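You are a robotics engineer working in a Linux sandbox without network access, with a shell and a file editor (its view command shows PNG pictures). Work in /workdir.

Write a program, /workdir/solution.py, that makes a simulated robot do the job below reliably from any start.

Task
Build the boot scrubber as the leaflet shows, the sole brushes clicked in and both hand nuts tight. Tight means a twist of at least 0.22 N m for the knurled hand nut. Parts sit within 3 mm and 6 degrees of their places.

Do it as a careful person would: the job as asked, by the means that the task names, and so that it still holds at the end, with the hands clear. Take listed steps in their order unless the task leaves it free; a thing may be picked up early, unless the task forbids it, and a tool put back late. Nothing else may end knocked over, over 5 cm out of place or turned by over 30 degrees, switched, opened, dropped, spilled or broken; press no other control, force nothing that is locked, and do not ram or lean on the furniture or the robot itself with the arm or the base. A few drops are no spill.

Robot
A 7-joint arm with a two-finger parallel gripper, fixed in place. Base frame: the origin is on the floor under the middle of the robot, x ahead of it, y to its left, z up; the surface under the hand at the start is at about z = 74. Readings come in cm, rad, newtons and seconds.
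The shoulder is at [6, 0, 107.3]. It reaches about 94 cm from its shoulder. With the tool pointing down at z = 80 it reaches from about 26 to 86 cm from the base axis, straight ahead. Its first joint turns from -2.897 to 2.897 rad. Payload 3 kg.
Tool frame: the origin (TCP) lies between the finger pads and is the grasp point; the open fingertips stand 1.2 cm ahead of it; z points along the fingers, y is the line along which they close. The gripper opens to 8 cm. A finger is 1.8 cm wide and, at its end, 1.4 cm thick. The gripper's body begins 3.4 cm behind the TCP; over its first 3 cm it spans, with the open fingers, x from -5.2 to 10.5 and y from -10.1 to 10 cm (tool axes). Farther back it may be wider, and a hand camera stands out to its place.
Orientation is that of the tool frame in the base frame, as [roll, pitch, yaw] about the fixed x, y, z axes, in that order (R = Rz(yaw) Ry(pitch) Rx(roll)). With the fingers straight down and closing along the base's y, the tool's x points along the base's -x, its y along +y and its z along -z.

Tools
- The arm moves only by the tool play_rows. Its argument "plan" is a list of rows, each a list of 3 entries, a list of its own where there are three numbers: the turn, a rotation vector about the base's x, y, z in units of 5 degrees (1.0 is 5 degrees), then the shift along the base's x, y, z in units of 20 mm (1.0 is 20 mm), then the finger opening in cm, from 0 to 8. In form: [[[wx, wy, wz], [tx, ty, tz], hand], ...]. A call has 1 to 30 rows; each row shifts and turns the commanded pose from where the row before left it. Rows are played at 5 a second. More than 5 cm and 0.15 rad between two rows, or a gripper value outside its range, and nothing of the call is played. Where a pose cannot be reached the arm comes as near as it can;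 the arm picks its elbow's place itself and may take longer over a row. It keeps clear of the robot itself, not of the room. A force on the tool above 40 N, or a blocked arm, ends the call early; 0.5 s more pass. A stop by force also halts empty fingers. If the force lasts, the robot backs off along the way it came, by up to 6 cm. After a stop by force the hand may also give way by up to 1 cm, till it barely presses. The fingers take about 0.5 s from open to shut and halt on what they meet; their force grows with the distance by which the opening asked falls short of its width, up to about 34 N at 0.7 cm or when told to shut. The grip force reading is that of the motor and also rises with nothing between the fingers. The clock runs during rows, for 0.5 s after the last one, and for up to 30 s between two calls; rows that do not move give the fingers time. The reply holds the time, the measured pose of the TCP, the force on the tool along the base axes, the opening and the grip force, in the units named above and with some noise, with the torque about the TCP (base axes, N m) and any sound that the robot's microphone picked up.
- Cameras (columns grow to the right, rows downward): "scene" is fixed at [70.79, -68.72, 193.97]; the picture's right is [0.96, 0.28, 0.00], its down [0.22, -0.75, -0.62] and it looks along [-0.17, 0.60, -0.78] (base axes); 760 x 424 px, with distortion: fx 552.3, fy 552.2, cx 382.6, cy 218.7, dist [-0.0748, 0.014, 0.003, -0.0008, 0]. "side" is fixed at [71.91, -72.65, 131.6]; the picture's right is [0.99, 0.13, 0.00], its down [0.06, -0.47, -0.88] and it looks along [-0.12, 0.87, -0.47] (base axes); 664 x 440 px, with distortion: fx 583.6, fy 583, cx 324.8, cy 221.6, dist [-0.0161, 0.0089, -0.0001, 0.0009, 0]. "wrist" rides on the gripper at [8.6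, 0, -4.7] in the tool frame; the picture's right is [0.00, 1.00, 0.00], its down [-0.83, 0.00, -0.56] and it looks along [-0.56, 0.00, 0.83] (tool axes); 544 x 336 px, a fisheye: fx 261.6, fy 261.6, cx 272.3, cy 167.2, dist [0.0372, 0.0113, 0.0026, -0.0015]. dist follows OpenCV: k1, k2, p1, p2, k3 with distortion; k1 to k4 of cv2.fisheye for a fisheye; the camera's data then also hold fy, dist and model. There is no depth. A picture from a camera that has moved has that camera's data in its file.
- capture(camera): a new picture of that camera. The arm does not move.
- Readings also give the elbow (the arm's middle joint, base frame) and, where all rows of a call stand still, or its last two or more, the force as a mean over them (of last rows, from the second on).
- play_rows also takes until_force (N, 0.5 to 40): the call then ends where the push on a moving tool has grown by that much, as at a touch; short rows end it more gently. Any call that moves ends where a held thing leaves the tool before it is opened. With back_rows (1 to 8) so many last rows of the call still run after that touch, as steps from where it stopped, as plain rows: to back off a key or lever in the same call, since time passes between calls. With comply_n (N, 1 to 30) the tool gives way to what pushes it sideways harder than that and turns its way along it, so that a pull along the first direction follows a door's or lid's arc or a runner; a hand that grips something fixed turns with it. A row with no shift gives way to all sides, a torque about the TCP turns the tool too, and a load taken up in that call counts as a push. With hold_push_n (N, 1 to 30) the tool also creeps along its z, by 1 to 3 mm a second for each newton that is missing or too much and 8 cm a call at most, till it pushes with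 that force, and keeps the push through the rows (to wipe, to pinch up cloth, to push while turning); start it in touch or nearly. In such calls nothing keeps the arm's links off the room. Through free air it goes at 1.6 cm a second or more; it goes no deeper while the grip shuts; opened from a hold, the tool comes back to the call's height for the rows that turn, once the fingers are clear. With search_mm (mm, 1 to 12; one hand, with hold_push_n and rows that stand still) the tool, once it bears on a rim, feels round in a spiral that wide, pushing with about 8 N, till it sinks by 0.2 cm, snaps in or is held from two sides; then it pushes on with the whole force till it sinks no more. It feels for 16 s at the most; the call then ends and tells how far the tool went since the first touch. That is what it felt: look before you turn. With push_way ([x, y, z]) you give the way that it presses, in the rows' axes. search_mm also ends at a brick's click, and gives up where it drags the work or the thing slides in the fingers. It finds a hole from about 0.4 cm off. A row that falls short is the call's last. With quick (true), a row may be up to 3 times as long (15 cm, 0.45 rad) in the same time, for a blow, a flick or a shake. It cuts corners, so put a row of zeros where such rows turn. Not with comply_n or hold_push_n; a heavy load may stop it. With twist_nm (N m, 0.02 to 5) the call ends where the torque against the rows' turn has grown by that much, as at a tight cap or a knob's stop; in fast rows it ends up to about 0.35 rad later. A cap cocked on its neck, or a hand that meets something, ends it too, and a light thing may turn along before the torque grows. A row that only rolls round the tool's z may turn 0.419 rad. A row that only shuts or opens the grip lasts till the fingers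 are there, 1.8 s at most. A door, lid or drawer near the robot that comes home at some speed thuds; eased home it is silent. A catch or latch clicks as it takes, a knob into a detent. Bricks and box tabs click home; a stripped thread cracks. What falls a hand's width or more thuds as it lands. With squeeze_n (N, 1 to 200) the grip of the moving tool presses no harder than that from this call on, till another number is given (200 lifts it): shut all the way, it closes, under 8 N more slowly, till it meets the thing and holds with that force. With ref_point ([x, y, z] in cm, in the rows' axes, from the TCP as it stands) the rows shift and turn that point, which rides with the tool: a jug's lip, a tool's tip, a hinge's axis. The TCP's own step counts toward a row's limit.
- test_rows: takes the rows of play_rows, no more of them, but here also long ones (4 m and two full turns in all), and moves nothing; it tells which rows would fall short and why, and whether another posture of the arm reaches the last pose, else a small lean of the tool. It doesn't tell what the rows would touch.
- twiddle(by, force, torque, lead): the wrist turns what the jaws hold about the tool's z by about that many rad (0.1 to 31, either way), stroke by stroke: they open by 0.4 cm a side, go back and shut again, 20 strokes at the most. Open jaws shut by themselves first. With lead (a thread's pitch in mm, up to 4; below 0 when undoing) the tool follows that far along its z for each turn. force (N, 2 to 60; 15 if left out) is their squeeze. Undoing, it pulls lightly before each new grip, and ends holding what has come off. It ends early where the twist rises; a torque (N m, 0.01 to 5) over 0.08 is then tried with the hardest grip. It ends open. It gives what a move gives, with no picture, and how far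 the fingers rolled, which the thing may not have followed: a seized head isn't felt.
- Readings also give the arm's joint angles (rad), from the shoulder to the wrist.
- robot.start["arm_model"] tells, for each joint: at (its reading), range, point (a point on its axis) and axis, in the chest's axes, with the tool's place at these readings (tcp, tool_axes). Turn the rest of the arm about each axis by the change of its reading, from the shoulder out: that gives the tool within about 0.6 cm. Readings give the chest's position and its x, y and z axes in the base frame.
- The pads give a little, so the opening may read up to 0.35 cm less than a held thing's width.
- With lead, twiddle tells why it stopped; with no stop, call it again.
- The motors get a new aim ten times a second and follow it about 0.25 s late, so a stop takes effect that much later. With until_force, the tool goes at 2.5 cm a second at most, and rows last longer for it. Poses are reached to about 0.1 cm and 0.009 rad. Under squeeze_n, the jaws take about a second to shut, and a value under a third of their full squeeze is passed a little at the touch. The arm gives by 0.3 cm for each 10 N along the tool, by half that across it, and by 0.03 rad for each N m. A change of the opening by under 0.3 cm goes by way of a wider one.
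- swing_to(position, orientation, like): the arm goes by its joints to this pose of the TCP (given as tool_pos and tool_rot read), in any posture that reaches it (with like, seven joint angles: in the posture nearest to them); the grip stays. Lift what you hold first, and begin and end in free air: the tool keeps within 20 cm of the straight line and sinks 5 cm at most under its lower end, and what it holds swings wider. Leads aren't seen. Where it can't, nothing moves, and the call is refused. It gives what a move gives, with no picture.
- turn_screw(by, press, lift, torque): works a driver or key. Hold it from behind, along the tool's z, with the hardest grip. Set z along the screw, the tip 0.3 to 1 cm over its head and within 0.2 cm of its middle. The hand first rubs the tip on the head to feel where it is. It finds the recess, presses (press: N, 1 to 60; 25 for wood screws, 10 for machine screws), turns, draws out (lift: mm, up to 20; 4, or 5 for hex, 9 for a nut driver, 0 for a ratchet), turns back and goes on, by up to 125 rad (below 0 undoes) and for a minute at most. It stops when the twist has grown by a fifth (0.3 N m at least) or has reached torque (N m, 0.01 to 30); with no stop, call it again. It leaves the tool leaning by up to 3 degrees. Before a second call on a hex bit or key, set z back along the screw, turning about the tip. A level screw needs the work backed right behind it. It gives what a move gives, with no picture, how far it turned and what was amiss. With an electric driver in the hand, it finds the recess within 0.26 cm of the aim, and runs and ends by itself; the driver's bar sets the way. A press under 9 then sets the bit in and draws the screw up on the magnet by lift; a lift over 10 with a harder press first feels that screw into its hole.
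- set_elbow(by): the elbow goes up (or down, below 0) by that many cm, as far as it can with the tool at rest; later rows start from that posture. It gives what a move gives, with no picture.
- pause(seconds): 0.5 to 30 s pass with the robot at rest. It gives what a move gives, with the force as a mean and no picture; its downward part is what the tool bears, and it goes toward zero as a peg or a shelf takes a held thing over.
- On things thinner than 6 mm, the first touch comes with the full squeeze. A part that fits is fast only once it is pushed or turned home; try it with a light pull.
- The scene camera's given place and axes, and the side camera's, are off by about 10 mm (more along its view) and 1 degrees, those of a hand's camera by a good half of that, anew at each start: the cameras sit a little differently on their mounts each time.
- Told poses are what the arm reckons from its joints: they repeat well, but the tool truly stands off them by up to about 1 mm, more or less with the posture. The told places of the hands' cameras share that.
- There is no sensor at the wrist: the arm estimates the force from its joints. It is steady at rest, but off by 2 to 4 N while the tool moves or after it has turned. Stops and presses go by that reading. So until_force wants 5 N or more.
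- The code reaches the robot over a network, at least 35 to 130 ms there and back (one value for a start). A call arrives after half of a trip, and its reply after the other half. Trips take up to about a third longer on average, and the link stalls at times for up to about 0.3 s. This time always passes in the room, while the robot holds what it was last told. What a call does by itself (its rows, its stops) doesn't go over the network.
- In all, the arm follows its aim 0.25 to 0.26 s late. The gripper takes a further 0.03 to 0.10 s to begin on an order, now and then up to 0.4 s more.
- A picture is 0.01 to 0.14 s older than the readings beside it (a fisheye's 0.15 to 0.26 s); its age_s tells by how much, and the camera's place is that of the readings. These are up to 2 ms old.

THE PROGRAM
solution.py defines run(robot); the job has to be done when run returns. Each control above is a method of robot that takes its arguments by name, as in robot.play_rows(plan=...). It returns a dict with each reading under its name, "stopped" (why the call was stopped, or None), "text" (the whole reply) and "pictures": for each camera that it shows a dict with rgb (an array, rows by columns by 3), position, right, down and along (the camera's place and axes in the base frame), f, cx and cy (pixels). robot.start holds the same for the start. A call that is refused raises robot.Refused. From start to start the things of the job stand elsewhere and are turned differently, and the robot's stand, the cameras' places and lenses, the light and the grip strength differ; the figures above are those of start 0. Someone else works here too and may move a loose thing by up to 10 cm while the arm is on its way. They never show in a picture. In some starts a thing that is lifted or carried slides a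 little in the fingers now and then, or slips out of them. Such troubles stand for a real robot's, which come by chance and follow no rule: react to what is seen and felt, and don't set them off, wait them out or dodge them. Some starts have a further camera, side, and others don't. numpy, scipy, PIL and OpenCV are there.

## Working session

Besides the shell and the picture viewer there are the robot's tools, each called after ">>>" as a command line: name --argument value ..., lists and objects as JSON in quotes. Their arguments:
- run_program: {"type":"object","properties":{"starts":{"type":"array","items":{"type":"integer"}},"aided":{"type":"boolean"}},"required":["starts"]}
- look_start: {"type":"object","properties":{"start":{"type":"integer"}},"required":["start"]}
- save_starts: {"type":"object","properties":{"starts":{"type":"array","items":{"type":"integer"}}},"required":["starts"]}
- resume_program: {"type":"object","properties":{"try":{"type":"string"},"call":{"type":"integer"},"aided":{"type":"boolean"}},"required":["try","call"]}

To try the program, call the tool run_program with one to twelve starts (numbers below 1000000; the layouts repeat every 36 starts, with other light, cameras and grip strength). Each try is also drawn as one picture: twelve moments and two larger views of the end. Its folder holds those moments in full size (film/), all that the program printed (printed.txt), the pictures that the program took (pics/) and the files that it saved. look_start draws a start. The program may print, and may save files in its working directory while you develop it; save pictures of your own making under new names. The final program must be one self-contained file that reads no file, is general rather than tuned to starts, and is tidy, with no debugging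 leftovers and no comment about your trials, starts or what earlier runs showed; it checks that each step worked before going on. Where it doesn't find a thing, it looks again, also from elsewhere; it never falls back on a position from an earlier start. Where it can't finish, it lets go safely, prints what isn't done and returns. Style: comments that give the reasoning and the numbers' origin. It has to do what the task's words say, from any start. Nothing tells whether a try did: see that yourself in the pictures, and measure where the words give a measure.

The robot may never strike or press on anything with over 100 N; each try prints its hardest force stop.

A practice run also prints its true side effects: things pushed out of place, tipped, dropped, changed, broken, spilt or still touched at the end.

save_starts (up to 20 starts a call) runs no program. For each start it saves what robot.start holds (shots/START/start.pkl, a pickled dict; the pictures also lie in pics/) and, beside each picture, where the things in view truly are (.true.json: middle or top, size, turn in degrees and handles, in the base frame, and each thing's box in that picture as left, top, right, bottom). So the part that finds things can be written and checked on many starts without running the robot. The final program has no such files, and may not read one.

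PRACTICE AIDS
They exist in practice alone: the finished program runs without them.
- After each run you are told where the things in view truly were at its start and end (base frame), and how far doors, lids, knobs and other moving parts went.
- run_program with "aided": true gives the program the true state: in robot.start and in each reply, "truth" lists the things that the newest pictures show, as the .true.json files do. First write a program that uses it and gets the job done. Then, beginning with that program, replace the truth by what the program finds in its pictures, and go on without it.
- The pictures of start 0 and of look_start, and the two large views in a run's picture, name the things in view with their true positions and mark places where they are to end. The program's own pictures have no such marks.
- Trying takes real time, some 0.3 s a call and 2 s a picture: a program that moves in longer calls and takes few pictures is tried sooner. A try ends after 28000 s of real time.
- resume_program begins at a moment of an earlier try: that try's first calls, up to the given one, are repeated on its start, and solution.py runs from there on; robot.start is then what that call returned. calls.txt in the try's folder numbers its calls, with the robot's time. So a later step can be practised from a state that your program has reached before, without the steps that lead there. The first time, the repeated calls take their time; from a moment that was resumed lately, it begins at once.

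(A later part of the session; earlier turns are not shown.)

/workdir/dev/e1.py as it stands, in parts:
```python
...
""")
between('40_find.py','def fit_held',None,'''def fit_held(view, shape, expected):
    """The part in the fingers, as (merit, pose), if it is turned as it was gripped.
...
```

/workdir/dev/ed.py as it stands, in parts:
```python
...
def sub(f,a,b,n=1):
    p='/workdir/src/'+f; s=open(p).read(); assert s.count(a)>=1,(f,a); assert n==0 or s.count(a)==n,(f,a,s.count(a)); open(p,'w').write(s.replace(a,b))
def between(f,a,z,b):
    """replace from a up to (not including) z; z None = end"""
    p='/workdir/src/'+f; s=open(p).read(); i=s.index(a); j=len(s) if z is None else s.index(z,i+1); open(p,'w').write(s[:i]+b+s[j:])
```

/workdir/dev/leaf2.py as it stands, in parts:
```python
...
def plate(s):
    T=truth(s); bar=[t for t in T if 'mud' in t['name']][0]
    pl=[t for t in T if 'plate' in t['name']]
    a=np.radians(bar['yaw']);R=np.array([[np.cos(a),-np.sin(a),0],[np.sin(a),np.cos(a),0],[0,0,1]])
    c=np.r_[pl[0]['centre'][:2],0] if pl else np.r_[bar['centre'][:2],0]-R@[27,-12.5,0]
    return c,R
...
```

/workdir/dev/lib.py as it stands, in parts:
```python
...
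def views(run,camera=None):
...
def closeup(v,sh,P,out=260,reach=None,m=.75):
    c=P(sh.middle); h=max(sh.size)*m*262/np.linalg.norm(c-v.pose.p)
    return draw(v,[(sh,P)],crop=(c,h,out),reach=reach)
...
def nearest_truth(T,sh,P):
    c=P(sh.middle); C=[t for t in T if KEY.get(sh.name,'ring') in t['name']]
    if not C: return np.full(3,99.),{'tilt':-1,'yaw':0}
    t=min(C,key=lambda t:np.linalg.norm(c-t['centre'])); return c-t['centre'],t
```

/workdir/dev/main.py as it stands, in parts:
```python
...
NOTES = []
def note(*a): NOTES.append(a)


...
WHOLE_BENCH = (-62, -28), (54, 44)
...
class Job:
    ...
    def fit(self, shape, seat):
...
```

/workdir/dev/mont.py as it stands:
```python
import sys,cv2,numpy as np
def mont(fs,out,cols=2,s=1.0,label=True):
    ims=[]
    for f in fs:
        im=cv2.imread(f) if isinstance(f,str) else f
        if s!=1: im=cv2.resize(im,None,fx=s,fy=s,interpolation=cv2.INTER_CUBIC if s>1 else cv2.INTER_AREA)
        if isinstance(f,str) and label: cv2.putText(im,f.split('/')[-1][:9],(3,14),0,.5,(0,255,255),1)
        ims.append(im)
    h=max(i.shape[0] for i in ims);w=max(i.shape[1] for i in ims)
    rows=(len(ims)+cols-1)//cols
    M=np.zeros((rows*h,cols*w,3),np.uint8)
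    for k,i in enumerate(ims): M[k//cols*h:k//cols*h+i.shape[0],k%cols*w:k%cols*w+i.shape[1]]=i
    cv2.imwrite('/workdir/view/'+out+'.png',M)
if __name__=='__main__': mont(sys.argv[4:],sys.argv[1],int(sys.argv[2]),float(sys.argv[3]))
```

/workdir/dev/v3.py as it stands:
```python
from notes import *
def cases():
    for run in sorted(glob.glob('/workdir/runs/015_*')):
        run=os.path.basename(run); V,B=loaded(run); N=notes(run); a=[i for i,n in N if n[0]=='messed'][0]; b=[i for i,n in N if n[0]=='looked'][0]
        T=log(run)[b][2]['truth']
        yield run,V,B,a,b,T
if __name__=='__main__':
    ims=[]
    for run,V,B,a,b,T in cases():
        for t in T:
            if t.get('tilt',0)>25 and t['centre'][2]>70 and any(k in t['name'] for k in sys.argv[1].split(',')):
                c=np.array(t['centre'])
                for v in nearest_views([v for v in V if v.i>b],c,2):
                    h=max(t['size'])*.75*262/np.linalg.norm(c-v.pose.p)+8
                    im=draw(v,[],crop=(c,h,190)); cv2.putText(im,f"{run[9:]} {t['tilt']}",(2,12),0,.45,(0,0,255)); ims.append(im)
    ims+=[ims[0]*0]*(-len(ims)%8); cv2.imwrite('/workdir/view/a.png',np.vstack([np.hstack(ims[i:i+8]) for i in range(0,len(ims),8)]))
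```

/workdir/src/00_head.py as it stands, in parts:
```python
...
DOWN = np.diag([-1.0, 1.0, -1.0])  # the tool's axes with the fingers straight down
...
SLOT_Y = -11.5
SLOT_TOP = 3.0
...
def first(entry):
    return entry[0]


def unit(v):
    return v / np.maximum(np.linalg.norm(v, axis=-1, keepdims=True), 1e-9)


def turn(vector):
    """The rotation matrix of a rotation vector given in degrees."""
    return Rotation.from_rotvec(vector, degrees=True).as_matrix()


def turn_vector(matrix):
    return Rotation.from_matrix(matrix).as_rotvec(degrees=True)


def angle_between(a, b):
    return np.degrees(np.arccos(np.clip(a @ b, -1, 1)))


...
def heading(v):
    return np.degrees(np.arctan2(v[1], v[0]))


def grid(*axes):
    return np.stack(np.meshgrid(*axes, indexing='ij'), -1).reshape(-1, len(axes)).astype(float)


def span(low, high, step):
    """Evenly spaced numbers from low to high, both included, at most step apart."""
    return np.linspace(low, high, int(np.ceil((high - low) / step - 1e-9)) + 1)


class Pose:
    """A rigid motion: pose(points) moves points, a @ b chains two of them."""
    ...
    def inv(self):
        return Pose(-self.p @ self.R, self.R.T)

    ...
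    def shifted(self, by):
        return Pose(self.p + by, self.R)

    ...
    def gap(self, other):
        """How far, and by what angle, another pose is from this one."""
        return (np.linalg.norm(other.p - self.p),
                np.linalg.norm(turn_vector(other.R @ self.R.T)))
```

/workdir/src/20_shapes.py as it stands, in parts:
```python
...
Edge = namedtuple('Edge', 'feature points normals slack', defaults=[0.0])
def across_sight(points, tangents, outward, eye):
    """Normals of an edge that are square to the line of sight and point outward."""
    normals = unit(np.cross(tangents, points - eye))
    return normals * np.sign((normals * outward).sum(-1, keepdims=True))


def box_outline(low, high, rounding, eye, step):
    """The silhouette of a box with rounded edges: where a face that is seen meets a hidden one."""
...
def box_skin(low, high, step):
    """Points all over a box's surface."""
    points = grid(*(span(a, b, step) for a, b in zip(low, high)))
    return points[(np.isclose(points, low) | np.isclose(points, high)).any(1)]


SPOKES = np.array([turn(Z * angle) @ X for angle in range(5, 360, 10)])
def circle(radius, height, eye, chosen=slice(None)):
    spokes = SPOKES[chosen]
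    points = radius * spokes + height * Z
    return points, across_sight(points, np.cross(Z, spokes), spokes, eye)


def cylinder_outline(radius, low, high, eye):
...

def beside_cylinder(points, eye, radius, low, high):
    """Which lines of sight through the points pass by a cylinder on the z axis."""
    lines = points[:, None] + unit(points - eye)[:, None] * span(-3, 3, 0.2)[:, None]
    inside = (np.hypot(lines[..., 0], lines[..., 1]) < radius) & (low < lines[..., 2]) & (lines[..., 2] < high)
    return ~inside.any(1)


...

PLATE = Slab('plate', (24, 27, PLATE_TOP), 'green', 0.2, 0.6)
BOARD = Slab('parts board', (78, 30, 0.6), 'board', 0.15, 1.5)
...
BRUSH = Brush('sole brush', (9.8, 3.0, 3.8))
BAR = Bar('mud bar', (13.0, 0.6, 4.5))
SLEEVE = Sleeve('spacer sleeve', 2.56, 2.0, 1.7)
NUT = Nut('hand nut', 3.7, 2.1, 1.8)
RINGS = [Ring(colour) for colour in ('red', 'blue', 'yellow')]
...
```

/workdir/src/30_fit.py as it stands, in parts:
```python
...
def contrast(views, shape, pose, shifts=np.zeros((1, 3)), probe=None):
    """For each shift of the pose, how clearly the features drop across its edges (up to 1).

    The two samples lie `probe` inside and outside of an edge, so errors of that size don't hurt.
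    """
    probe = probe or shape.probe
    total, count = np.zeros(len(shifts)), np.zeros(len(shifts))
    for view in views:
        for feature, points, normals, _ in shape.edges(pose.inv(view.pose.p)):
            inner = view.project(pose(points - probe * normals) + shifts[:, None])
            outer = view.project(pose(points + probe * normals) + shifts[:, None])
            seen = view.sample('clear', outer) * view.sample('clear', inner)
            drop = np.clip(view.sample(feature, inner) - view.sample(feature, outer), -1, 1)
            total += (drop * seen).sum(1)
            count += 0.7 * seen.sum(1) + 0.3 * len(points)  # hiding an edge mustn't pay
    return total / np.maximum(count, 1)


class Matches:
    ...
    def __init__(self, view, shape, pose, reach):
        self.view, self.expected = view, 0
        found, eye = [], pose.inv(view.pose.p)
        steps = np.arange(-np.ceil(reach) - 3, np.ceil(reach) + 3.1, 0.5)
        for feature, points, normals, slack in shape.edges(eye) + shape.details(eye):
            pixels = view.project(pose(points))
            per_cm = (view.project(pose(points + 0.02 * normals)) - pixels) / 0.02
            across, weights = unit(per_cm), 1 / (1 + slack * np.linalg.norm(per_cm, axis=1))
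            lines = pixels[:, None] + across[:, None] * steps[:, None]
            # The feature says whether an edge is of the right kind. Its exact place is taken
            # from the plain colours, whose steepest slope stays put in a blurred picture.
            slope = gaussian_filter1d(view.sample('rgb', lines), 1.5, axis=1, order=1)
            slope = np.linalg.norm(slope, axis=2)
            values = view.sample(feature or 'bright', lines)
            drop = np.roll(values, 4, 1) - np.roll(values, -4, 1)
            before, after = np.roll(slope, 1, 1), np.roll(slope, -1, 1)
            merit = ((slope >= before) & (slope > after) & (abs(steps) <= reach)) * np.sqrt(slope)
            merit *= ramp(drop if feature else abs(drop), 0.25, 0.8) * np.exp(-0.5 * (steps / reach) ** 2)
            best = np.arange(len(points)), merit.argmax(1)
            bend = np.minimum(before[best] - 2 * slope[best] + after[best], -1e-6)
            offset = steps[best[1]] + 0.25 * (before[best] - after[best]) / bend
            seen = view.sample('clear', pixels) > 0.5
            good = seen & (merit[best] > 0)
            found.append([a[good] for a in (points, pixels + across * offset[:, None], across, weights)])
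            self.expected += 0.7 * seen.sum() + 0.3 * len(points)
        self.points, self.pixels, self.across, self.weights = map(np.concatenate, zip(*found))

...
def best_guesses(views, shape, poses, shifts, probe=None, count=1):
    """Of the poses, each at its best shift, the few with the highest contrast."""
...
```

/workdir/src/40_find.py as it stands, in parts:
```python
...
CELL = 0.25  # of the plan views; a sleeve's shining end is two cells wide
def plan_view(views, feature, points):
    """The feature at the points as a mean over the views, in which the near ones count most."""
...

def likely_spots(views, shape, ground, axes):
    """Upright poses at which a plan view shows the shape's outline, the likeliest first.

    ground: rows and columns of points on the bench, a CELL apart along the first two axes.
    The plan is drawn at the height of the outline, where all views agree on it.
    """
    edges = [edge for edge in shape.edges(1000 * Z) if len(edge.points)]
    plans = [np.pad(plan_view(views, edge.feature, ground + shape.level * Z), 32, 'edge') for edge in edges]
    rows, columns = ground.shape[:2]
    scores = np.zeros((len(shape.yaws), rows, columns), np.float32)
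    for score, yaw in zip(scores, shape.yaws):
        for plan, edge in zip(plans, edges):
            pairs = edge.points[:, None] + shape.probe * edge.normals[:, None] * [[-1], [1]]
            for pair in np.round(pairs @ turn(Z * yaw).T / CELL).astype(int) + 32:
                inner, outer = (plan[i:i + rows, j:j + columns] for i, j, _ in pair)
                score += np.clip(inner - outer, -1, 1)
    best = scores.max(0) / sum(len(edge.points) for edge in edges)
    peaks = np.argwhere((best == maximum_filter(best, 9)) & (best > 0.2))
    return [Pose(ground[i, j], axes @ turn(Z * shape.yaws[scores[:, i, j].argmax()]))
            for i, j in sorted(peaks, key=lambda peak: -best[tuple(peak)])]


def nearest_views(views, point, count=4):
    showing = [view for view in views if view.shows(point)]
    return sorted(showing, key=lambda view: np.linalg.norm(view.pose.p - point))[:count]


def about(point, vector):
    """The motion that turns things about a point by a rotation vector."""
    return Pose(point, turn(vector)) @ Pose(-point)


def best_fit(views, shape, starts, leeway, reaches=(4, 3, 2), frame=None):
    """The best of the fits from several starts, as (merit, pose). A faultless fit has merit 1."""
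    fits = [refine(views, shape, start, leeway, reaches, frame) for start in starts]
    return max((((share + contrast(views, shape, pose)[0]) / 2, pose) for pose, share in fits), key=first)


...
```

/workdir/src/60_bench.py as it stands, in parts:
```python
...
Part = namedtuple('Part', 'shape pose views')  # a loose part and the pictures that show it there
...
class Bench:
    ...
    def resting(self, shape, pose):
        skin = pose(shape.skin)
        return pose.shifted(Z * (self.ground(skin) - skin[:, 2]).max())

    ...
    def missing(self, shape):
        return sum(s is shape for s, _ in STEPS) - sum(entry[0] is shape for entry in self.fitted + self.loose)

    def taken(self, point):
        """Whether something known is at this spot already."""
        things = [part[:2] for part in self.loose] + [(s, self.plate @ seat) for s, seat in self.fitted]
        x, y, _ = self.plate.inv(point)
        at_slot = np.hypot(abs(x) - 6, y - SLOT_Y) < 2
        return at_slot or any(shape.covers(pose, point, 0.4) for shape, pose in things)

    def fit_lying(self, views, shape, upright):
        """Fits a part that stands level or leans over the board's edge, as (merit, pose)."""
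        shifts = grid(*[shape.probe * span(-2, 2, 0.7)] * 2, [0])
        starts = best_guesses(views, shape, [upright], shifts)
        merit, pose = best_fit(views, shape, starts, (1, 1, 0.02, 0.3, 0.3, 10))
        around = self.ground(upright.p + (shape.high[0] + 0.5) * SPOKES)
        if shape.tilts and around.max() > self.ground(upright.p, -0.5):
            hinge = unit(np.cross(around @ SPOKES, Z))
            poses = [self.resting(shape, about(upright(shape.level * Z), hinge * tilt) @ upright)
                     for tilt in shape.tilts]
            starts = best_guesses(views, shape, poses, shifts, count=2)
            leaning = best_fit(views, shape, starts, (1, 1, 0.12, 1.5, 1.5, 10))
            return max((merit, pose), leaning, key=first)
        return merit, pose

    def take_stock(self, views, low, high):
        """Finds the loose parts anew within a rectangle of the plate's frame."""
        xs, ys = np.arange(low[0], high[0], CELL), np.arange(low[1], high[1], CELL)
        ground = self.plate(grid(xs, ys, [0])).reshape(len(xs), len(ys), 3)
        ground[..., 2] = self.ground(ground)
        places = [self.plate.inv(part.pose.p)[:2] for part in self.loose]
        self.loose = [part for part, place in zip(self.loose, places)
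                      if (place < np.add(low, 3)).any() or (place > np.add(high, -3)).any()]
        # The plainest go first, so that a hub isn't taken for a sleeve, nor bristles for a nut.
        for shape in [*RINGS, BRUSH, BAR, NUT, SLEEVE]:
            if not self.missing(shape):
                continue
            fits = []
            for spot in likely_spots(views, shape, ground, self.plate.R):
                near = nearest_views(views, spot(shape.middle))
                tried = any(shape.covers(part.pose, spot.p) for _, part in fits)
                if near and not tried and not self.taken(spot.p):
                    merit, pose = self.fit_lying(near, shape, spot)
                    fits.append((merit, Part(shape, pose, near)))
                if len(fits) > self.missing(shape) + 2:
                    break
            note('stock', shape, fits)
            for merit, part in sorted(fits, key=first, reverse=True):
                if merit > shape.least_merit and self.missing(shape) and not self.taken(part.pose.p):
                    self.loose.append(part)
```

View /workdir/view/a.png

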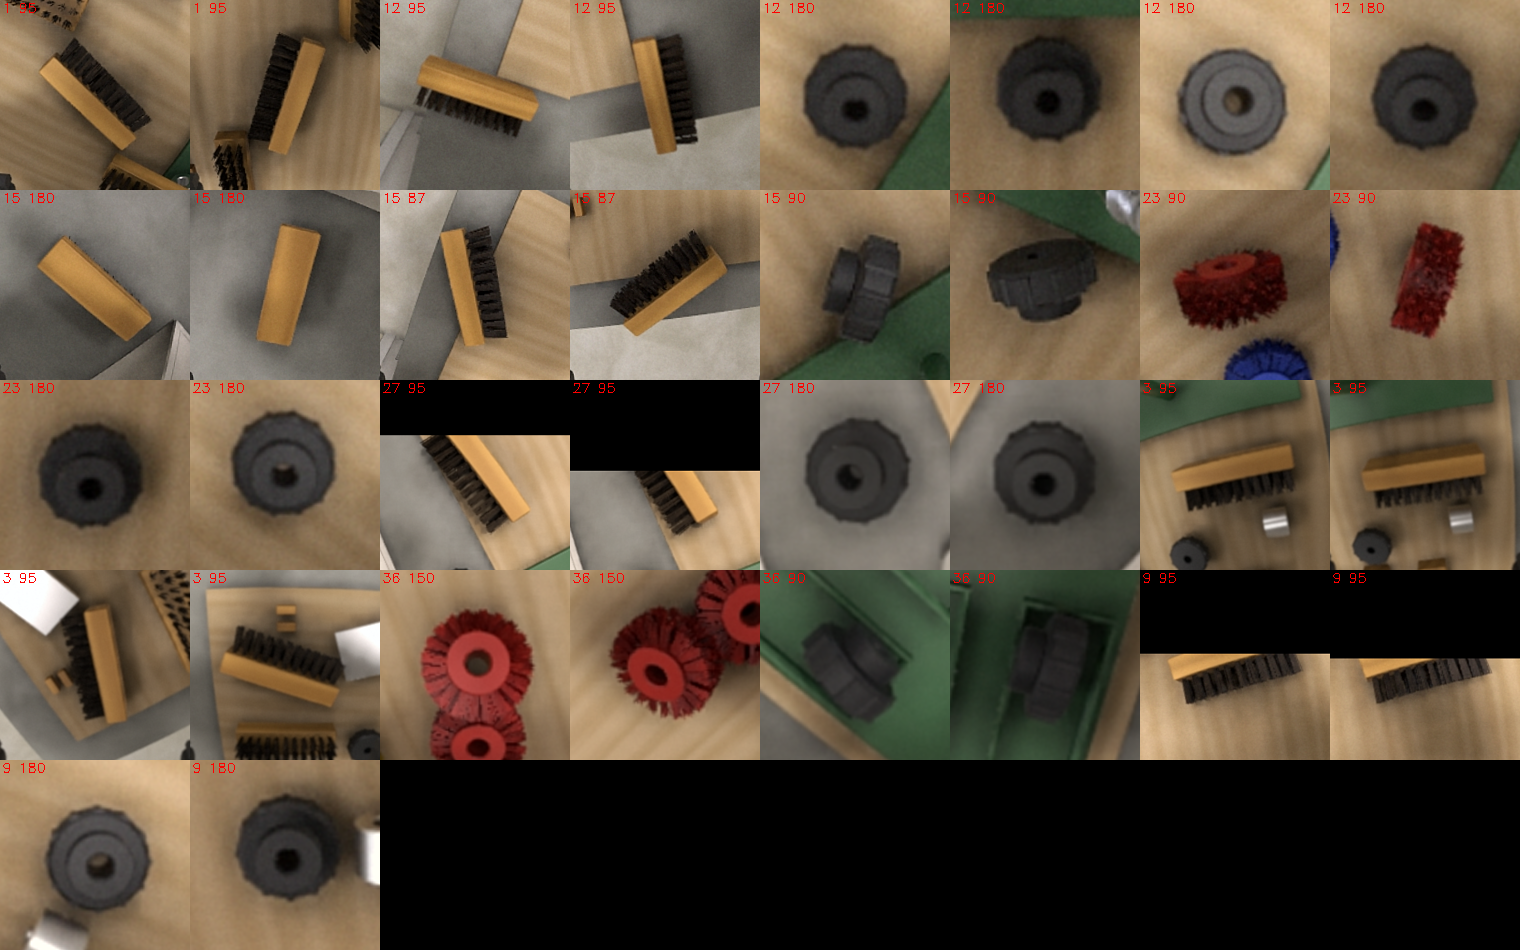

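```bash
cd /workdir/dev && cat > e2.py <<'E'
from ed import *
sub('00_head.py',"""                np.linalg.norm(turn_vector(other.R @ self.R.T)))

""",'''                np.linalg.norm(turn_vector(other.R @ self.R.T)))


def about(point, vector):
    """The motion that turns things about a point by a rotation vector."""
    return Pose(point, turn(vector)) @ Pose(-point)

''')
between('40_find.py','def about(','def best_fit','')
between('20_shapes.py','def beside_cylinder','PLATE = Slab','''def sight_lines(points, eye):
    """For each point, samples along the line of sight before and behind it."""
    return points[:, None] + unit(points - eye)[:, None] * span(-4, 4, 0.2)[:, None]


def beside_cylinder(points, eye, radius, low, high):
    """Which lines of sight through the points pass by a cylinder on the z axis."""
    x, y, z = np.moveaxis(sight_lines(points, eye), -1, 0)
    return ~((np.hypot(x, y) < radius) & (low < z) & (z < high)).any(1)


# A way to hold a part: the tool's pose in the part's frame; the tool's axes there once the pads
# have squared the part; the opening; how much it is to be avoided; whether it serves for fitting.
Grip = namedtuple('Grip', 'pose squared width cost final')
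PITCHES = (-20, -10, 0, 10, 20, 30, 38, 46)  # about the closing line; above 0 the camera goes up
UPRIGHT = np.eye(3)
ON_END = turn(-90 * Y)


def grip_at(place, width, pitch, cost=0.0, roll=0, skew=0, rest=UPRIGHT):
    """A grip from above as the part stands when turned by `rest`.

    A camera that hangs low sees little of the part's top, so that way costs twice as much.
    """
    squared = turn(Y * pitch) @ DOWN
    final = rest is UPRIGHT and roll == skew == 0 and pitch in PITCHES
    cost += max(pitch, -2 * pitch) / 20 + 3 * (not final) + (abs(roll) + abs(skew)) / 10
    pose = Pose(place, rest.T @ turn(Z * skew) @ turn(X * roll) @ squared)
    return Grip(pose, rest.T @ squared, width, cost, final)


class Shape:
    """edges(eye, up) tell the thing in a picture taken from that point, both in its own frame;
    details(eye) help to fit it.

    Loose parts also have:
      probe       about half the width of their narrowest patch of colour
      yaw_step    how finely their turn is searched
      spins       the turns about z that leave them as they are
      reversible  whether top and bottom are alike
      tilts       by which they may lean over the board's edge
      falls       the ways in which they can lie when toppled
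      rests       the ways in which they can be put down, the nearest to upright first
    """
    yaw_step, spins, reversible = 15, (0, 180), False
    sure = 0.7  # a fit with this merit is looked into no further

    def __init__(self, name, size):
        self.name, self.size = name, np.array(size, float)
        self.low, self.high = self.size * [-0.5, -0.5, 0], self.size * [0.5, 0.5, 1]
        self.width, self.height, self.middle = size[1], size[2], size[2] / 2 * Z

    def details(self, eye):
        return []

    @cached_property
    def skin(self):
        return box_skin(self.low, self.high, 0.8)

    def covers(self, pose, points, margin=0.0):
        return (abs(pose.inv(points)[..., :2]) < self.size[:2] / 2 + margin).all(-1)

    def holds(self, pose, point, margin=0.0):
        return (abs(pose.inv(point) - self.middle) < self.size / 2 + margin).all()

    def alike(self, pose):
        """The poses in which it looks the same, leaving out those that are needlessly upside down."""
        ends = [pose]
        if self.reversible:
            ends = [end for end in (pose, pose @ about(self.middle, 180 * X)) if end.axis[2] > -0.5]
        return [end @ Pose(R=turn(Z * spin)) for end in ends for spin in self.spins]


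class Slab(Shape):
    def __init__(self, name, size, feature, rounding, step):
        super().__init__(name, size)
        self.feature, self.rounding, self.step = feature, rounding, step

    def edges(self, eye, up):
        return [Edge(self.feature, *box_outline(self.low, self.high, self.rounding, eye, self.step))]


class Round(Shape):
    """A part that goes on a post.

    Near the ground the hand can pitch from -21 to 54 degrees. So a part that lay on its side is
    let go leaning by up to 27 degrees, and drops upright; it would take 44 to topple the nut.
    """
    spins, reversible, falls = range(0, 360, 15), True, [turn(90 * Y)]
    rests = [turn(Y * tilt * side) for tilt in (0, 9, 18, 27, 52, 90, 99, 108, 180) for side in (1, -1)]

    def __init__(self, name, diameter, height, grip_height):
        super().__init__(name, (diameter, diameter, height))
        self.radius = diameter / 2
        self.grips = [grip_at((grip_height + rise) * Z, diameter, pitch, rise, roll)
                      for pitch in PITCHES for rise in (0, 0.3, 0.6) for roll in (0, -14, 14)]
        self.grips += [grip_at(place, diameter, pitch, 4) for pitch in range(-180, 180, 4)
                       for place in (self.middle, self.middle + 0.4 * Z)]

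    @cached_property
    def skin(self):
        return np.concatenate([self.radius * share * SPOKES[::2] + z * Z
                               for share in (0.35, 0.7, 1) for z in span(0, self.height, 1.2)])

    def end_circle(self, feature, radius, eye):
        """A circle on the end that faces the eye; nothing if that end is seen edge on."""
        seen = slice(None) if abs(unit(eye - self.middle)[2]) > 0.25 else slice(0)
        return Edge(feature, *circle(radius, self.height * (eye[2] > self.height / 2), eye, seen))


class Sleeve(Round):
    """Polished steel: what faces up shines, the rest mirrors the bench."""
    probe, tilts = 0.28, (14, 19, 24, 30)

    def edges(self, eye, up):
        if abs(up[2]) > 0.7:
            return [self.end_circle('steel', self.radius, eye), self.end_circle('dark', 0.63, eye)]
        gleam = heading(unit(up * [1, 1, 0]) + unit(eye * [1, 1, 0]))  # here the side mirrors the ceiling
        spokes = turn(np.outer(gleam + span(-50, 50, 10), Z)) @ X
        pieces = [(self.radius * spokes + z * Z, np.cross(Z, spokes), (z - 1) * Z) for z in (0, self.height)]
        pieces += [(self.radius * spoke + np.outer(span(0.3, 1.7, 0.35), Z), Z, spoke - spokes[5])
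                   for spoke in spokes[[0, -1]]]
        return [Edge('steel', np.concatenate([piece[0] for piece in pieces]),
                     np.concatenate([across_sight(*piece, eye) for piece in pieces]), 0.04)]

    def details(self, eye):
        return [Edge(None, *cylinder_outline(self.radius, 0, self.height, eye), 0.04)]


class Ring(Round):
    """A flat hub in a wheel of bristles."""
    probe, tilts = 0.6, (6, 9, 12)

    def __init__(self, colour):
        super().__init__(colour + ' ring', 5.8, 2.4, 2.0)
        self.colour = colour

    def edges(self, eye, up):
        return [Edge(self.colour, *cylinder_outline(2.77, 0.2, self.height - 0.2, eye), 0.15)]

    def details(self, eye):
        return [self.end_circle('bright', 1.59, eye), self.end_circle('dark', 0.65, eye)]


class Nut(Round):
    """A knurled head on a narrower collar."""
    probe, tilts, reversible = 0.4, (12, 19, 26, 33, 40, 48), False
    falls = [turn(90 * Y), turn(180 * Y)]
    head, collar = (1.82, 0.8, 2.1), (1.2, 0.0, 0.8)

    def edges(self, eye, up):
        edges = []
        for piece, other in itertools.permutations((self.head, self.collar)):
            points, normals = cylinder_outline(*piece, eye)
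            outer = beside_cylinder(points, eye, *other)
            edges.append(Edge('grey', points[outer], normals[outer], 0.04))
        return edges

    def details(self, eye):
        return [self.end_circle('dark', 0.42, eye)]

    @cached_property
    def skin(self):
        return np.concatenate([radius * share * SPOKES[::2] + z * Z for share in (0.35, 0.7, 1)
                               for radius, *ends in (self.head, self.collar) for z in ends])


class Long(Shape):
    """A part too long for the fingers to close on its ends.

    The hand can't roll it back about its length. Toppled, it is stood on end and gripped anew.
    """

    def __init__(self, name, size):
        super().__init__(name, size)
        self.grips = self.upright_grips() + [
            grip_at(self.middle + along * X, self.size[1 + quarter % 2], pitch,
                    8 + along / 3, rest=turn(90 * quarter * Z) @ ON_END)
            for quarter in range(4) for pitch in range(-70, 71, 10) for along in (0, 1.5, 3)]
        # One that leans on something is first laid flat.
        self.grips += [
            grip_at(self.middle + along * X, self.size[1 + quarter % 2], pitch,
                    14 + abs(along) / 3, roll, rest=turn(90 * quarter * X))
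            for quarter in (1, 2, 3) for pitch in (-15, 0, 15, 30) for along in (-3, 0, 3)
            for roll in (0, -14, 14, -26, 26)]


class Brush(Long):
    """A wooden block with black bristles."""
    probe, yaw_step, tilts, sure = 0.5, 10, (4, 7, 11, 15, 21), 0.55
    falls = [turn(95 * X), turn(180 * X), ON_END]  # on its side it leans on the narrower bristles
    rests = [UPRIGHT, ON_END, ON_END.T, turn(90 * X), turn(-90 * X), turn(180 * X)]
    block = 1.6

    def upright_grips(self):
        """The fingertips take the wood 0.9 above its foot, clear of the pocket's rim.

        The rolled and skewed grips only serve to fetch a brush in from the edge of the arm's reach.
        """
        askew = (0, 0), (-14, 0), (14, 0), (-26, 0), (26, 0), (0, -20), (0, 20)
        return [grip_at((along, 0, 2.1 + rise), self.width, pitch, abs(along) / 3 + 2 * rise, *turns)
                for along in span(-3, 3, 1.5) for rise in (0, 0.4, 0.9) for pitch in PITCHES for turns in askew]

    def edges(self, eye, up):
        points, normals = box_outline(self.low, [*self.high[:2], self.block], 0.15, eye, 0.4)
        tufts, outward = box_outline([-4.5, -1.15, self.block], [4.5, 1.15, 3.55], 0, eye, 0.7)
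        above = unit(eye - self.middle)[2] > 0.3
        bare = points[:, 2] < (self.block - 0.3 if above else self.height)
        lines = sight_lines(tufts, eye)
        free = above | ~((lines > self.low) & (lines < [*self.high[:2], self.block + 0.1])).all(2).any(1)
        return [Edge('brown', points[bare], normals[bare]), Edge('black', tufts[free], outward[free], 0.25)]


class Bar(Long):
    """Polished steel: what faces up shines, the rest mirrors the bench."""
    probe, yaw_step, tilts, reversible = 0.27, 3, (), True
    falls = [turn(90 * X), ON_END]
    rests = [UPRIGHT, ON_END, ON_END.T, turn(90 * X), turn(-90 * X)]

    def upright_grips(self):
        return [grip_at((along, 0, 3.7), self.width, pitch, abs(along)) for pitch in PITCHES for along in (-2, 0, 2)]

    def edges(self, eye, up):
        low, high, axis = self.low.copy(), self.high.copy(), abs(up).argmax()
        low[axis] = high[axis] = (high if up[axis] > 0 else low)[axis]
        return [Edge('steel', *box_outline(low, high, 0, eye, 0.3))]

    def details(self, eye):
        return [Edge(None, *box_outline(self.low, self.high, 0, eye, 0.3), 0.04)]


''')
sub('30_fit.py','shape.edges(pose.inv(view.pose.p))','shape.edges(pose.inv(view.pose.p), pose.R[2])')
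sub('30_fit.py','shape.edges(eye) +','shape.edges(eye, pose.R[2]) +')
between('40_find.py','def likely_spots','def nearest_views','''def likely_spots(views, shape, attitude, ground, axes):
    """Where a plan view shows the shape's outline in this attitude, as (score, pose), the best first.

    ground: rows and columns of points on the bench, a CELL apart along the first two axes.
    The plan is drawn at the height of the outline, where all views agree on it.
    """
    lying = Pose(R=attitude) @ Pose(-shape.middle)
    lying = lying.shifted(-lying(shape.skin)[:, 2].min() * Z)
    edges = [edge for edge in shape.edges(lying.inv(1000 * Z), attitude[2]) if len(edge.points)]
    heights = lying(np.concatenate([edge.points for edge in edges]))[:, 2]
    level = heights.mean() if edges[0].feature == 'steel' else lying(shape.middle)[2] + 0.3
    yaws = range(0, 360, shape.yaw_step)
    if abs(attitude[2, 2]) > 0.99:
        yaws = range(0, shape.spins[1], shape.yaw_step)
    elif shape.reversible:
        yaws = range(0, 180, shape.yaw_step)
    plans = [np.pad(plan_view(views, edge.feature, ground + level * Z), 32, 'edge') for edge in edges]
    rows, columns = ground.shape[:2]
    scores = np.zeros((len(yaws), rows, columns), np.float32)
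    for score, yaw in zip(scores, yaws):
        for plan, edge in zip(plans, edges):
            pairs = lying(edge.points[:, None] + shape.probe * edge.normals[:, None] * [[-1], [1]])
            for pair in np.round(pairs @ turn(Z * yaw).T / CELL).astype(int) + 32:
                inner, outer = (plan[i:i + rows, j:j + columns] for i, j, _ in pair)
                score += np.clip(inner - outer, -1, 1)
    best = scores.max(0) / len(heights)
    peaks = np.argwhere((best == maximum_filter(best, 9)) & (best > 0.2))
    spots = [(best[i, j], Pose(ground[i, j], axes @ turn(Z * yaws[scores[:, i, j].argmax()])) @ lying)
             for i, j in peaks]
    return sorted(spots, key=first, reverse=True)


''')
between('60_bench.py','    def taken(','    def fit_lying','''    def taken(self, point):
        """Whether the point is inside of something known."""
        things = [part[:2] for part in self.loose] + [(s, self.plate @ seat) for s, seat in self.fitted]
        x, y, z = self.plate.inv(point)
        in_slot = np.hypot(abs(x) - 6, y - SLOT_Y) < 2 and z < SLOT_TOP
        return in_slot or any(shape.holds(pose, point, 0.4) for shape, pose in things)

''')
sub('60_bench.py','upright(shape.level * Z)','upright(1.5 * shape.middle)')
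sub('60_bench.py','def fit_lying','def fit_standing')
between('60_bench.py','    def take_stock(',None,'''    def fit_fallen(self, views, shape, pose):
        """Fits a part that may lie in any way and on anything, from coarse to fine."""
        for angle, probe in ((24, 0.6), (12, 0.4), (6, 0.25)):
            turns = angle * grid((-1, 0, 1), (-1, 0, 1), (-1, 0, 1)) * shape.size / shape.size.max()
            poses = [pose @ about(shape.middle, vector) for vector in turns if np.count_nonzero(vector) < 3]
            shifts = probe * grid(span(-1, 1, 1), span(-1, 1, 1), span(-2, 2, 1))
            pose = best_guesses(views, shape, poses, shifts, probe)[0]
        merit, pose = best_fit(views, shape, [pose], (1, 1, 1, 15, 15, 15), (6, 4, 3, 2))
        sunk = (self.resting(shape, pose).p - pose.p)[2]
        return merit - max(sunk - 0.2, 0) / 2 - 0.05, pose

    def search(self, views, shape, spots, fit):
        """Fits the shape at the likeliest spots that are free. Returns (merit, Part) for each."""
        fits = []
        for _, spot in spots:
            middle = spot(shape.middle)
            near = nearest_views(views, middle)
            if near and not self.taken(middle) and not any(shape.holds(part.pose, middle) for _, part in fits):
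                merit, pose = fit(near, shape, spot)
                fits.append((merit, Part(shape, pose, near)))
            if len(fits) > self.missing(shape) + 1:
                break
        return fits

    def accept(self, fits, least):
        for merit, part in sorted(fits, key=first, reverse=True):
            if merit > least and self.missing(part.shape) and not self.taken(part.pose(part.shape.middle)):
                self.loose.append(part)

    def take_stock(self, views, low, high):
        """Finds the loose parts anew within a rectangle of the plate's frame."""
        xs, ys = np.arange(low[0], high[0], CELL), np.arange(low[1], high[1], CELL)
        ground = self.plate(grid(xs, ys, [0])).reshape(len(xs), len(ys), 3)
        ground[..., 2] = self.ground(ground)
        places = [self.plate.inv(part.pose.p)[:2] for part in self.loose]
        self.loose = [part for part, place in zip(self.loose, places)
                      if (place < np.add(low, 3)).any() or (place > np.add(high, -3)).any()]
        # The plainest go first, so that a hub isn't taken for a sleeve, nor bristles for a nut.
        fits = {shape: [] for shape in [*RINGS, BRUSH, BAR, NUT, SLEEVE]}
        for shape in filter(self.missing, fits):
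            spots = likely_spots(views, shape, UPRIGHT, ground, self.plate.R)
            fits[shape] = self.search(views, shape, spots, self.fit_standing)
            note('stock', shape, fits[shape])
            self.accept(fits[shape], shape.sure)
        for shape in filter(self.missing, fits):
            for attitude in [UPRIGHT] + shape.falls:
                spots = [spot for lift in (0, 1.5, 3.5)  # on the ground, leaning, or on the brushes
                         for spot in likely_spots(views, shape, attitude, ground + lift * Z, self.plate.R)]
                fits[shape] += self.search(views, shape, sorted(spots, key=first, reverse=True), self.fit_fallen)
            note('fallen', shape, fits[shape])
            self.accept(fits[shape], 0.4)


''')
E
python e2.py; sh build.sh; cat > v4.py <<'E'
from v3 import *
def err(T,sh,p):
    e,t=nearest_truth(T,sh,p); tilt=angle_between(p.axis,Z); tt=t['tilt']
    if sh.reversible: tilt=min(tilt,180-tilt); tt=min(tt,180-tt)
    return np.linalg.norm(e),tilt,tt
for k,(run,V,B,a,b,T) in enumerate(cases()):
    if k%2!=int(sys.argv[1]): continue
    T={ (t['name'],tuple(t['centre'])):t for v in V if v.i>a for t in v.truth or []}.values()
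    main.NOTES.clear(); t0=time.time(); B.take_stock([v for v in V if a<v.i<b],*WHOLE_BENCH); out=[f'{run} {time.time()-t0:.0f}s']
    acc=[id(p) for p in B.loose]; last={n[1]:n for n in main.NOTES}
    for sh,n in last.items():
        s=[]
        for m,p in sorted(n[2],key=first,reverse=True)[:7]:
            d,tilt,tt=err(T,sh,p.pose); ok=d<.6 and abs(tilt-tt)<12
            if id(p) in acc: s.append(f'{m:.2f}'+('' if ok and tt<25 else f'(t{tt},{d:.1f},{tilt:.0f})' if ok else f'(BAD t{tt},{d:.1f},{tilt:.0f})'))
            elif not ok and m>.38: s.append(f'x{m:.2f}'+(f'(t{tt}:{tilt:.0f})' if d<3 else ''))
        if n[0]=='fallen' or 'BAD' in str(s): out.append(f'  {sh.name[-6:]} {n[0][0]} miss{B.missing(sh)} '+' '.join(s))
    print('\n'.join(out),flush=True)
E
export OMP_NUM_THREADS=1; (python v4.py 0 > /tmp/a0 2>&1 &  python v4.py 1 > /tmp/a1 2>&1; wait); cat /tmp/a0 /tmp/a1
```

```text
015_start1 26s
   brush f miss0 0.75 0.73 0.73(BAD t25,42.8,83) 0.58(t25,0.4,20)
  nd nut f miss0 0.70(BAD t0,1.1,153) 0.54(BAD t0,15.1,98) x0.51 x0.50 x0.50 x0.48 x0.46
  sleeve f miss0 0.85(t90,0.3,86) 0.83(BAD t90,32.7,6) x0.62 x0.56
015_start15 38s
   brush f miss0 0.80 0.75(BAD t0,51.9,97) 0.74 0.73(t180,0.1,175) x0.49
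  ud bar f miss0 0.81(t74,0.2,74)
  nd nut f miss0 0.87(t90,0.1,92) 0.68(BAD t90,27.0,80) x0.63 x0.62(t90:140) x0.62 x0.59(t90:30) x0.59(t90:18)
  sleeve f miss0 0.85(BAD t90,43.9,24) 0.74(t90,0.2,86) x0.58 x0.46 x0.43 x0.42 x0.40
015_start27 31s
   brush f miss0 0.72 0.65 0.62 0.54(t95,0.2,99) x0.39
  ud bar f miss0 0.83(t90,0.2,89)
  nd nut f miss0 0.76(BAD t180,0.1,0) x0.61 x0.57 0.55(BAD t180,36.9,112) x0.55 x0.48 x0.48
015_start36 31s
  d ring f miss0 0.82(t30,0.1,31) 0.73 x0.50 x0.48(t0:5) x0.46
   brush f miss0 0.74 0.68 0.63 0.54(BAD t0,0.8,7) x0.47
  nd nut f miss0 0.68(BAD t90,39.0,72) 0.65(BAD t90,0.3,162) x0.65(t90:153) x0.65(t90:106) x0.64(t90:38) x0.63(t90:0) x0.60(t90:45)
  sleeve f miss0 0.93 0.84(BAD t90,55.5,18) x0.55 x0.54 x0.49(t90:59) x0.47
015_start12 27s
   brush f miss0 0.72(BAD t0,54.8,94) 0.68 x0.66(t7:20) x0.65 0.64 0.59
  ud bar f miss0 0.79(t66,0.2,66) x0.50 x0.50 x0.38
  nd nut s miss0 0.79(BAD t180,0.2,0) 0.78(BAD t180,0.2,0)
  sleeve f miss0 0.93 0.65(t90,0.3,88) x0.55 x0.50
015_start23 29s
  d ring f miss0 0.88 0.84(t90,0.3,89)
   brush f miss1 0.70 0.69 0.67
  ud bar f miss0 0.70(t90,0.3,90) x0.49
  nd nut s miss0 0.94 0.78(BAD t180,0.3,0) x0.48
015_start3 29s
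   brush f miss0 0.63 0.58 0.50(t95,0.2,100) 0.47(BAD t95,54.9,106) x0.43 x0.43
  ud bar f miss0 0.68(t80,0.1,78)
  sleeve f miss0 0.78(BAD t0,60.1,3) 0.57(BAD t90,72.5,77) x0.53 x0.44
015_start9 26s
  e ring f miss1 0.93
   brush f miss0 0.82 0.72(BAD t95,45.1,87) 0.71 0.64 x0.52(t0:33)
  ud bar f miss0 0.83(t67,0.2,65) x0.53
  nd nut s miss0 0.91 0.75(BAD t180,0.2,0) x0.39
  sleeve f miss0 0.73(BAD t90,56.9,18) 0.53(BAD t90,43.7,21) x0.50 x0.49
```

```bash
cd /workdir/dev && cat > v4.py <<'E'
from v3 import *
def err(T,sh,p):
    e,t=nearest_truth(T,sh,p); tilt=angle_between(p.axis,Z); tt=t['tilt']
    if sh.reversible: tilt=min(tilt,180-tilt); tt=min(tt,180-tt)
    return np.linalg.norm(e),tilt,tt
def sheet(ims,n=8):
    ims=ims+[ims[0]*0]*(-len(ims)%n); cv2.imwrite('/workdir/view/a.png',np.vstack([np.hstack(ims[i:i+n]) for i in range(0,len(ims),n)]))
def one(k):
    run,V,B,a,b,T=next(itertools.islice(cases(),k,None)); ims=[]
    T={ (t['name'],tuple(t['centre'])):t for v in V if v.i>a for t in v.truth or []}.values()
    if hasattr(B,'at_first'): B.take_stock(V[:10],*WHOLE_BENCH)
    main.NOTES.clear(); t0=time.time(); B.take_stock([v for v in V if a<=v.i<b],*WHOLE_BENCH); out=[f'{run} {time.time()-t0:.0f}s']
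    acc=[id(p) for p in B.loose]; last={n[1]:n for n in main.NOTES}
    for sh,n in last.items():
        s=[]
        for m,p in sorted(n[2],key=first,reverse=True)[:7]:
            d,tilt,tt=err(T,sh,p.pose); ok=d<.9 and abs(tilt-tt)<12
            if id(p) in acc:
                s.append(f'{m:.2f}'+('' if ok and tt<25 else f'(t{tt},{d:.1f},{tilt:.0f})' if ok else f'(BAD t{tt},{d:.1f},{tilt:.0f})'))
                if not ok: im=closeup(p.views[0],sh,p.pose,190,m=1.3); cv2.putText(im,f"{run[9:]} {sh.name[-6:]} {m:.2f}",(2,12),0,.45,(0,0,255)); ims.append(im)
            elif not ok and m>.38: s.append(f'x{m:.2f}'+(f'(t{tt}:{tilt:.0f})' if d<3 else ''))
        if n[0]=='fallen' or 'BAD' in str(s): out.append(f'  {sh.name[-6:]} {n[0][0]} miss{B.missing(sh)} '+' '.join(s))
    return '\n'.join(out),ims
if __name__=='__main__':
    import multiprocessing as mp
    R=mp.Pool(2,maxtasksperchild=1).map(one,range(8),1); print('\n'.join(r[0] for r in R)); sheet(sum((r[1] for r in R),[]))
E
export OMP_NUM_THREADS=1; python v4.py >/dev/null
```

```text
multiprocessing.pool.RemoteTraceback: 
"""
Traceback (most recent call last):
  File "/workdir/dev/v4.py", line 20, in one
    if not ok: im=closeup(p.views[0],sh,p.pose,190,m=1.3); cv2.putText(im,f"{run[9:]} {sh.name[-6:]} {m:.2f}",(2,12),0,.45,(0,0,255)); ims.append(im)
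                  ~~~~~~~^^^^^^^^^^^^^^^^^^^^^^^^^^^^^^^^
  File "/workdir/dev/lib.py", line 31, in closeup
    return draw(v,[(sh,P)],crop=(c,h,out),reach=reach)
  File "/workdir/dev/lib.py", line 24, in draw
    for E in sh.edges(e)+sh.details(e):
             ~~~~~~~~^^^
TypeError: Brush.edges() missing 1 required positional argument: 'up'
"""

The above exception was the direct cause of the following exception:

Traceback (most recent call last):
  File "/workdir/dev/v4.py", line 26, in <module>
    R=mp.Pool(2,maxtasksperchild=1).map(one,range(8),1); print('\n'.join(r[0] for r in R)); sheet(sum((r[1] for r in R),[]))
TypeError: Brush.edges() missing 1 required positional argument: 'up'
```

View /workdir/view/a.png

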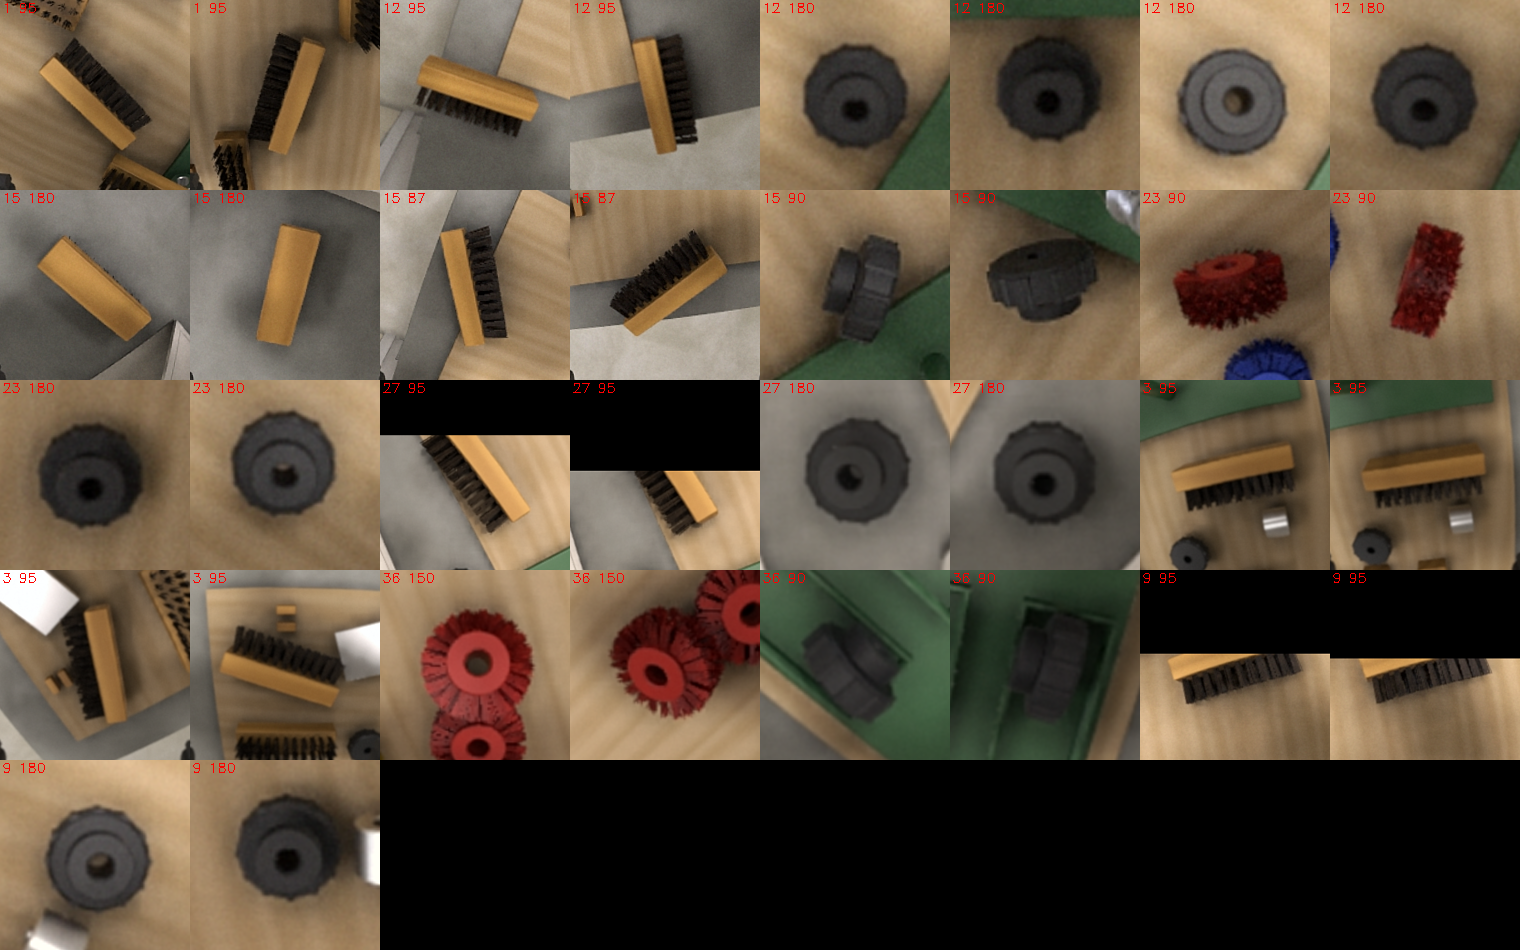

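```bash
cd /workdir/dev && sed -i 's/sh.edges(e)+/sh.edges(e,P.R[2])+/' lib.py; export OMP_NUM_THREADS=1; python v4.py 2>&1 | tail -1
```

```text
  sleeve f miss0 0.73(BAD t90,56.9,18) 0.53(BAD t90,43.7,21) x0.50 x0.49
```

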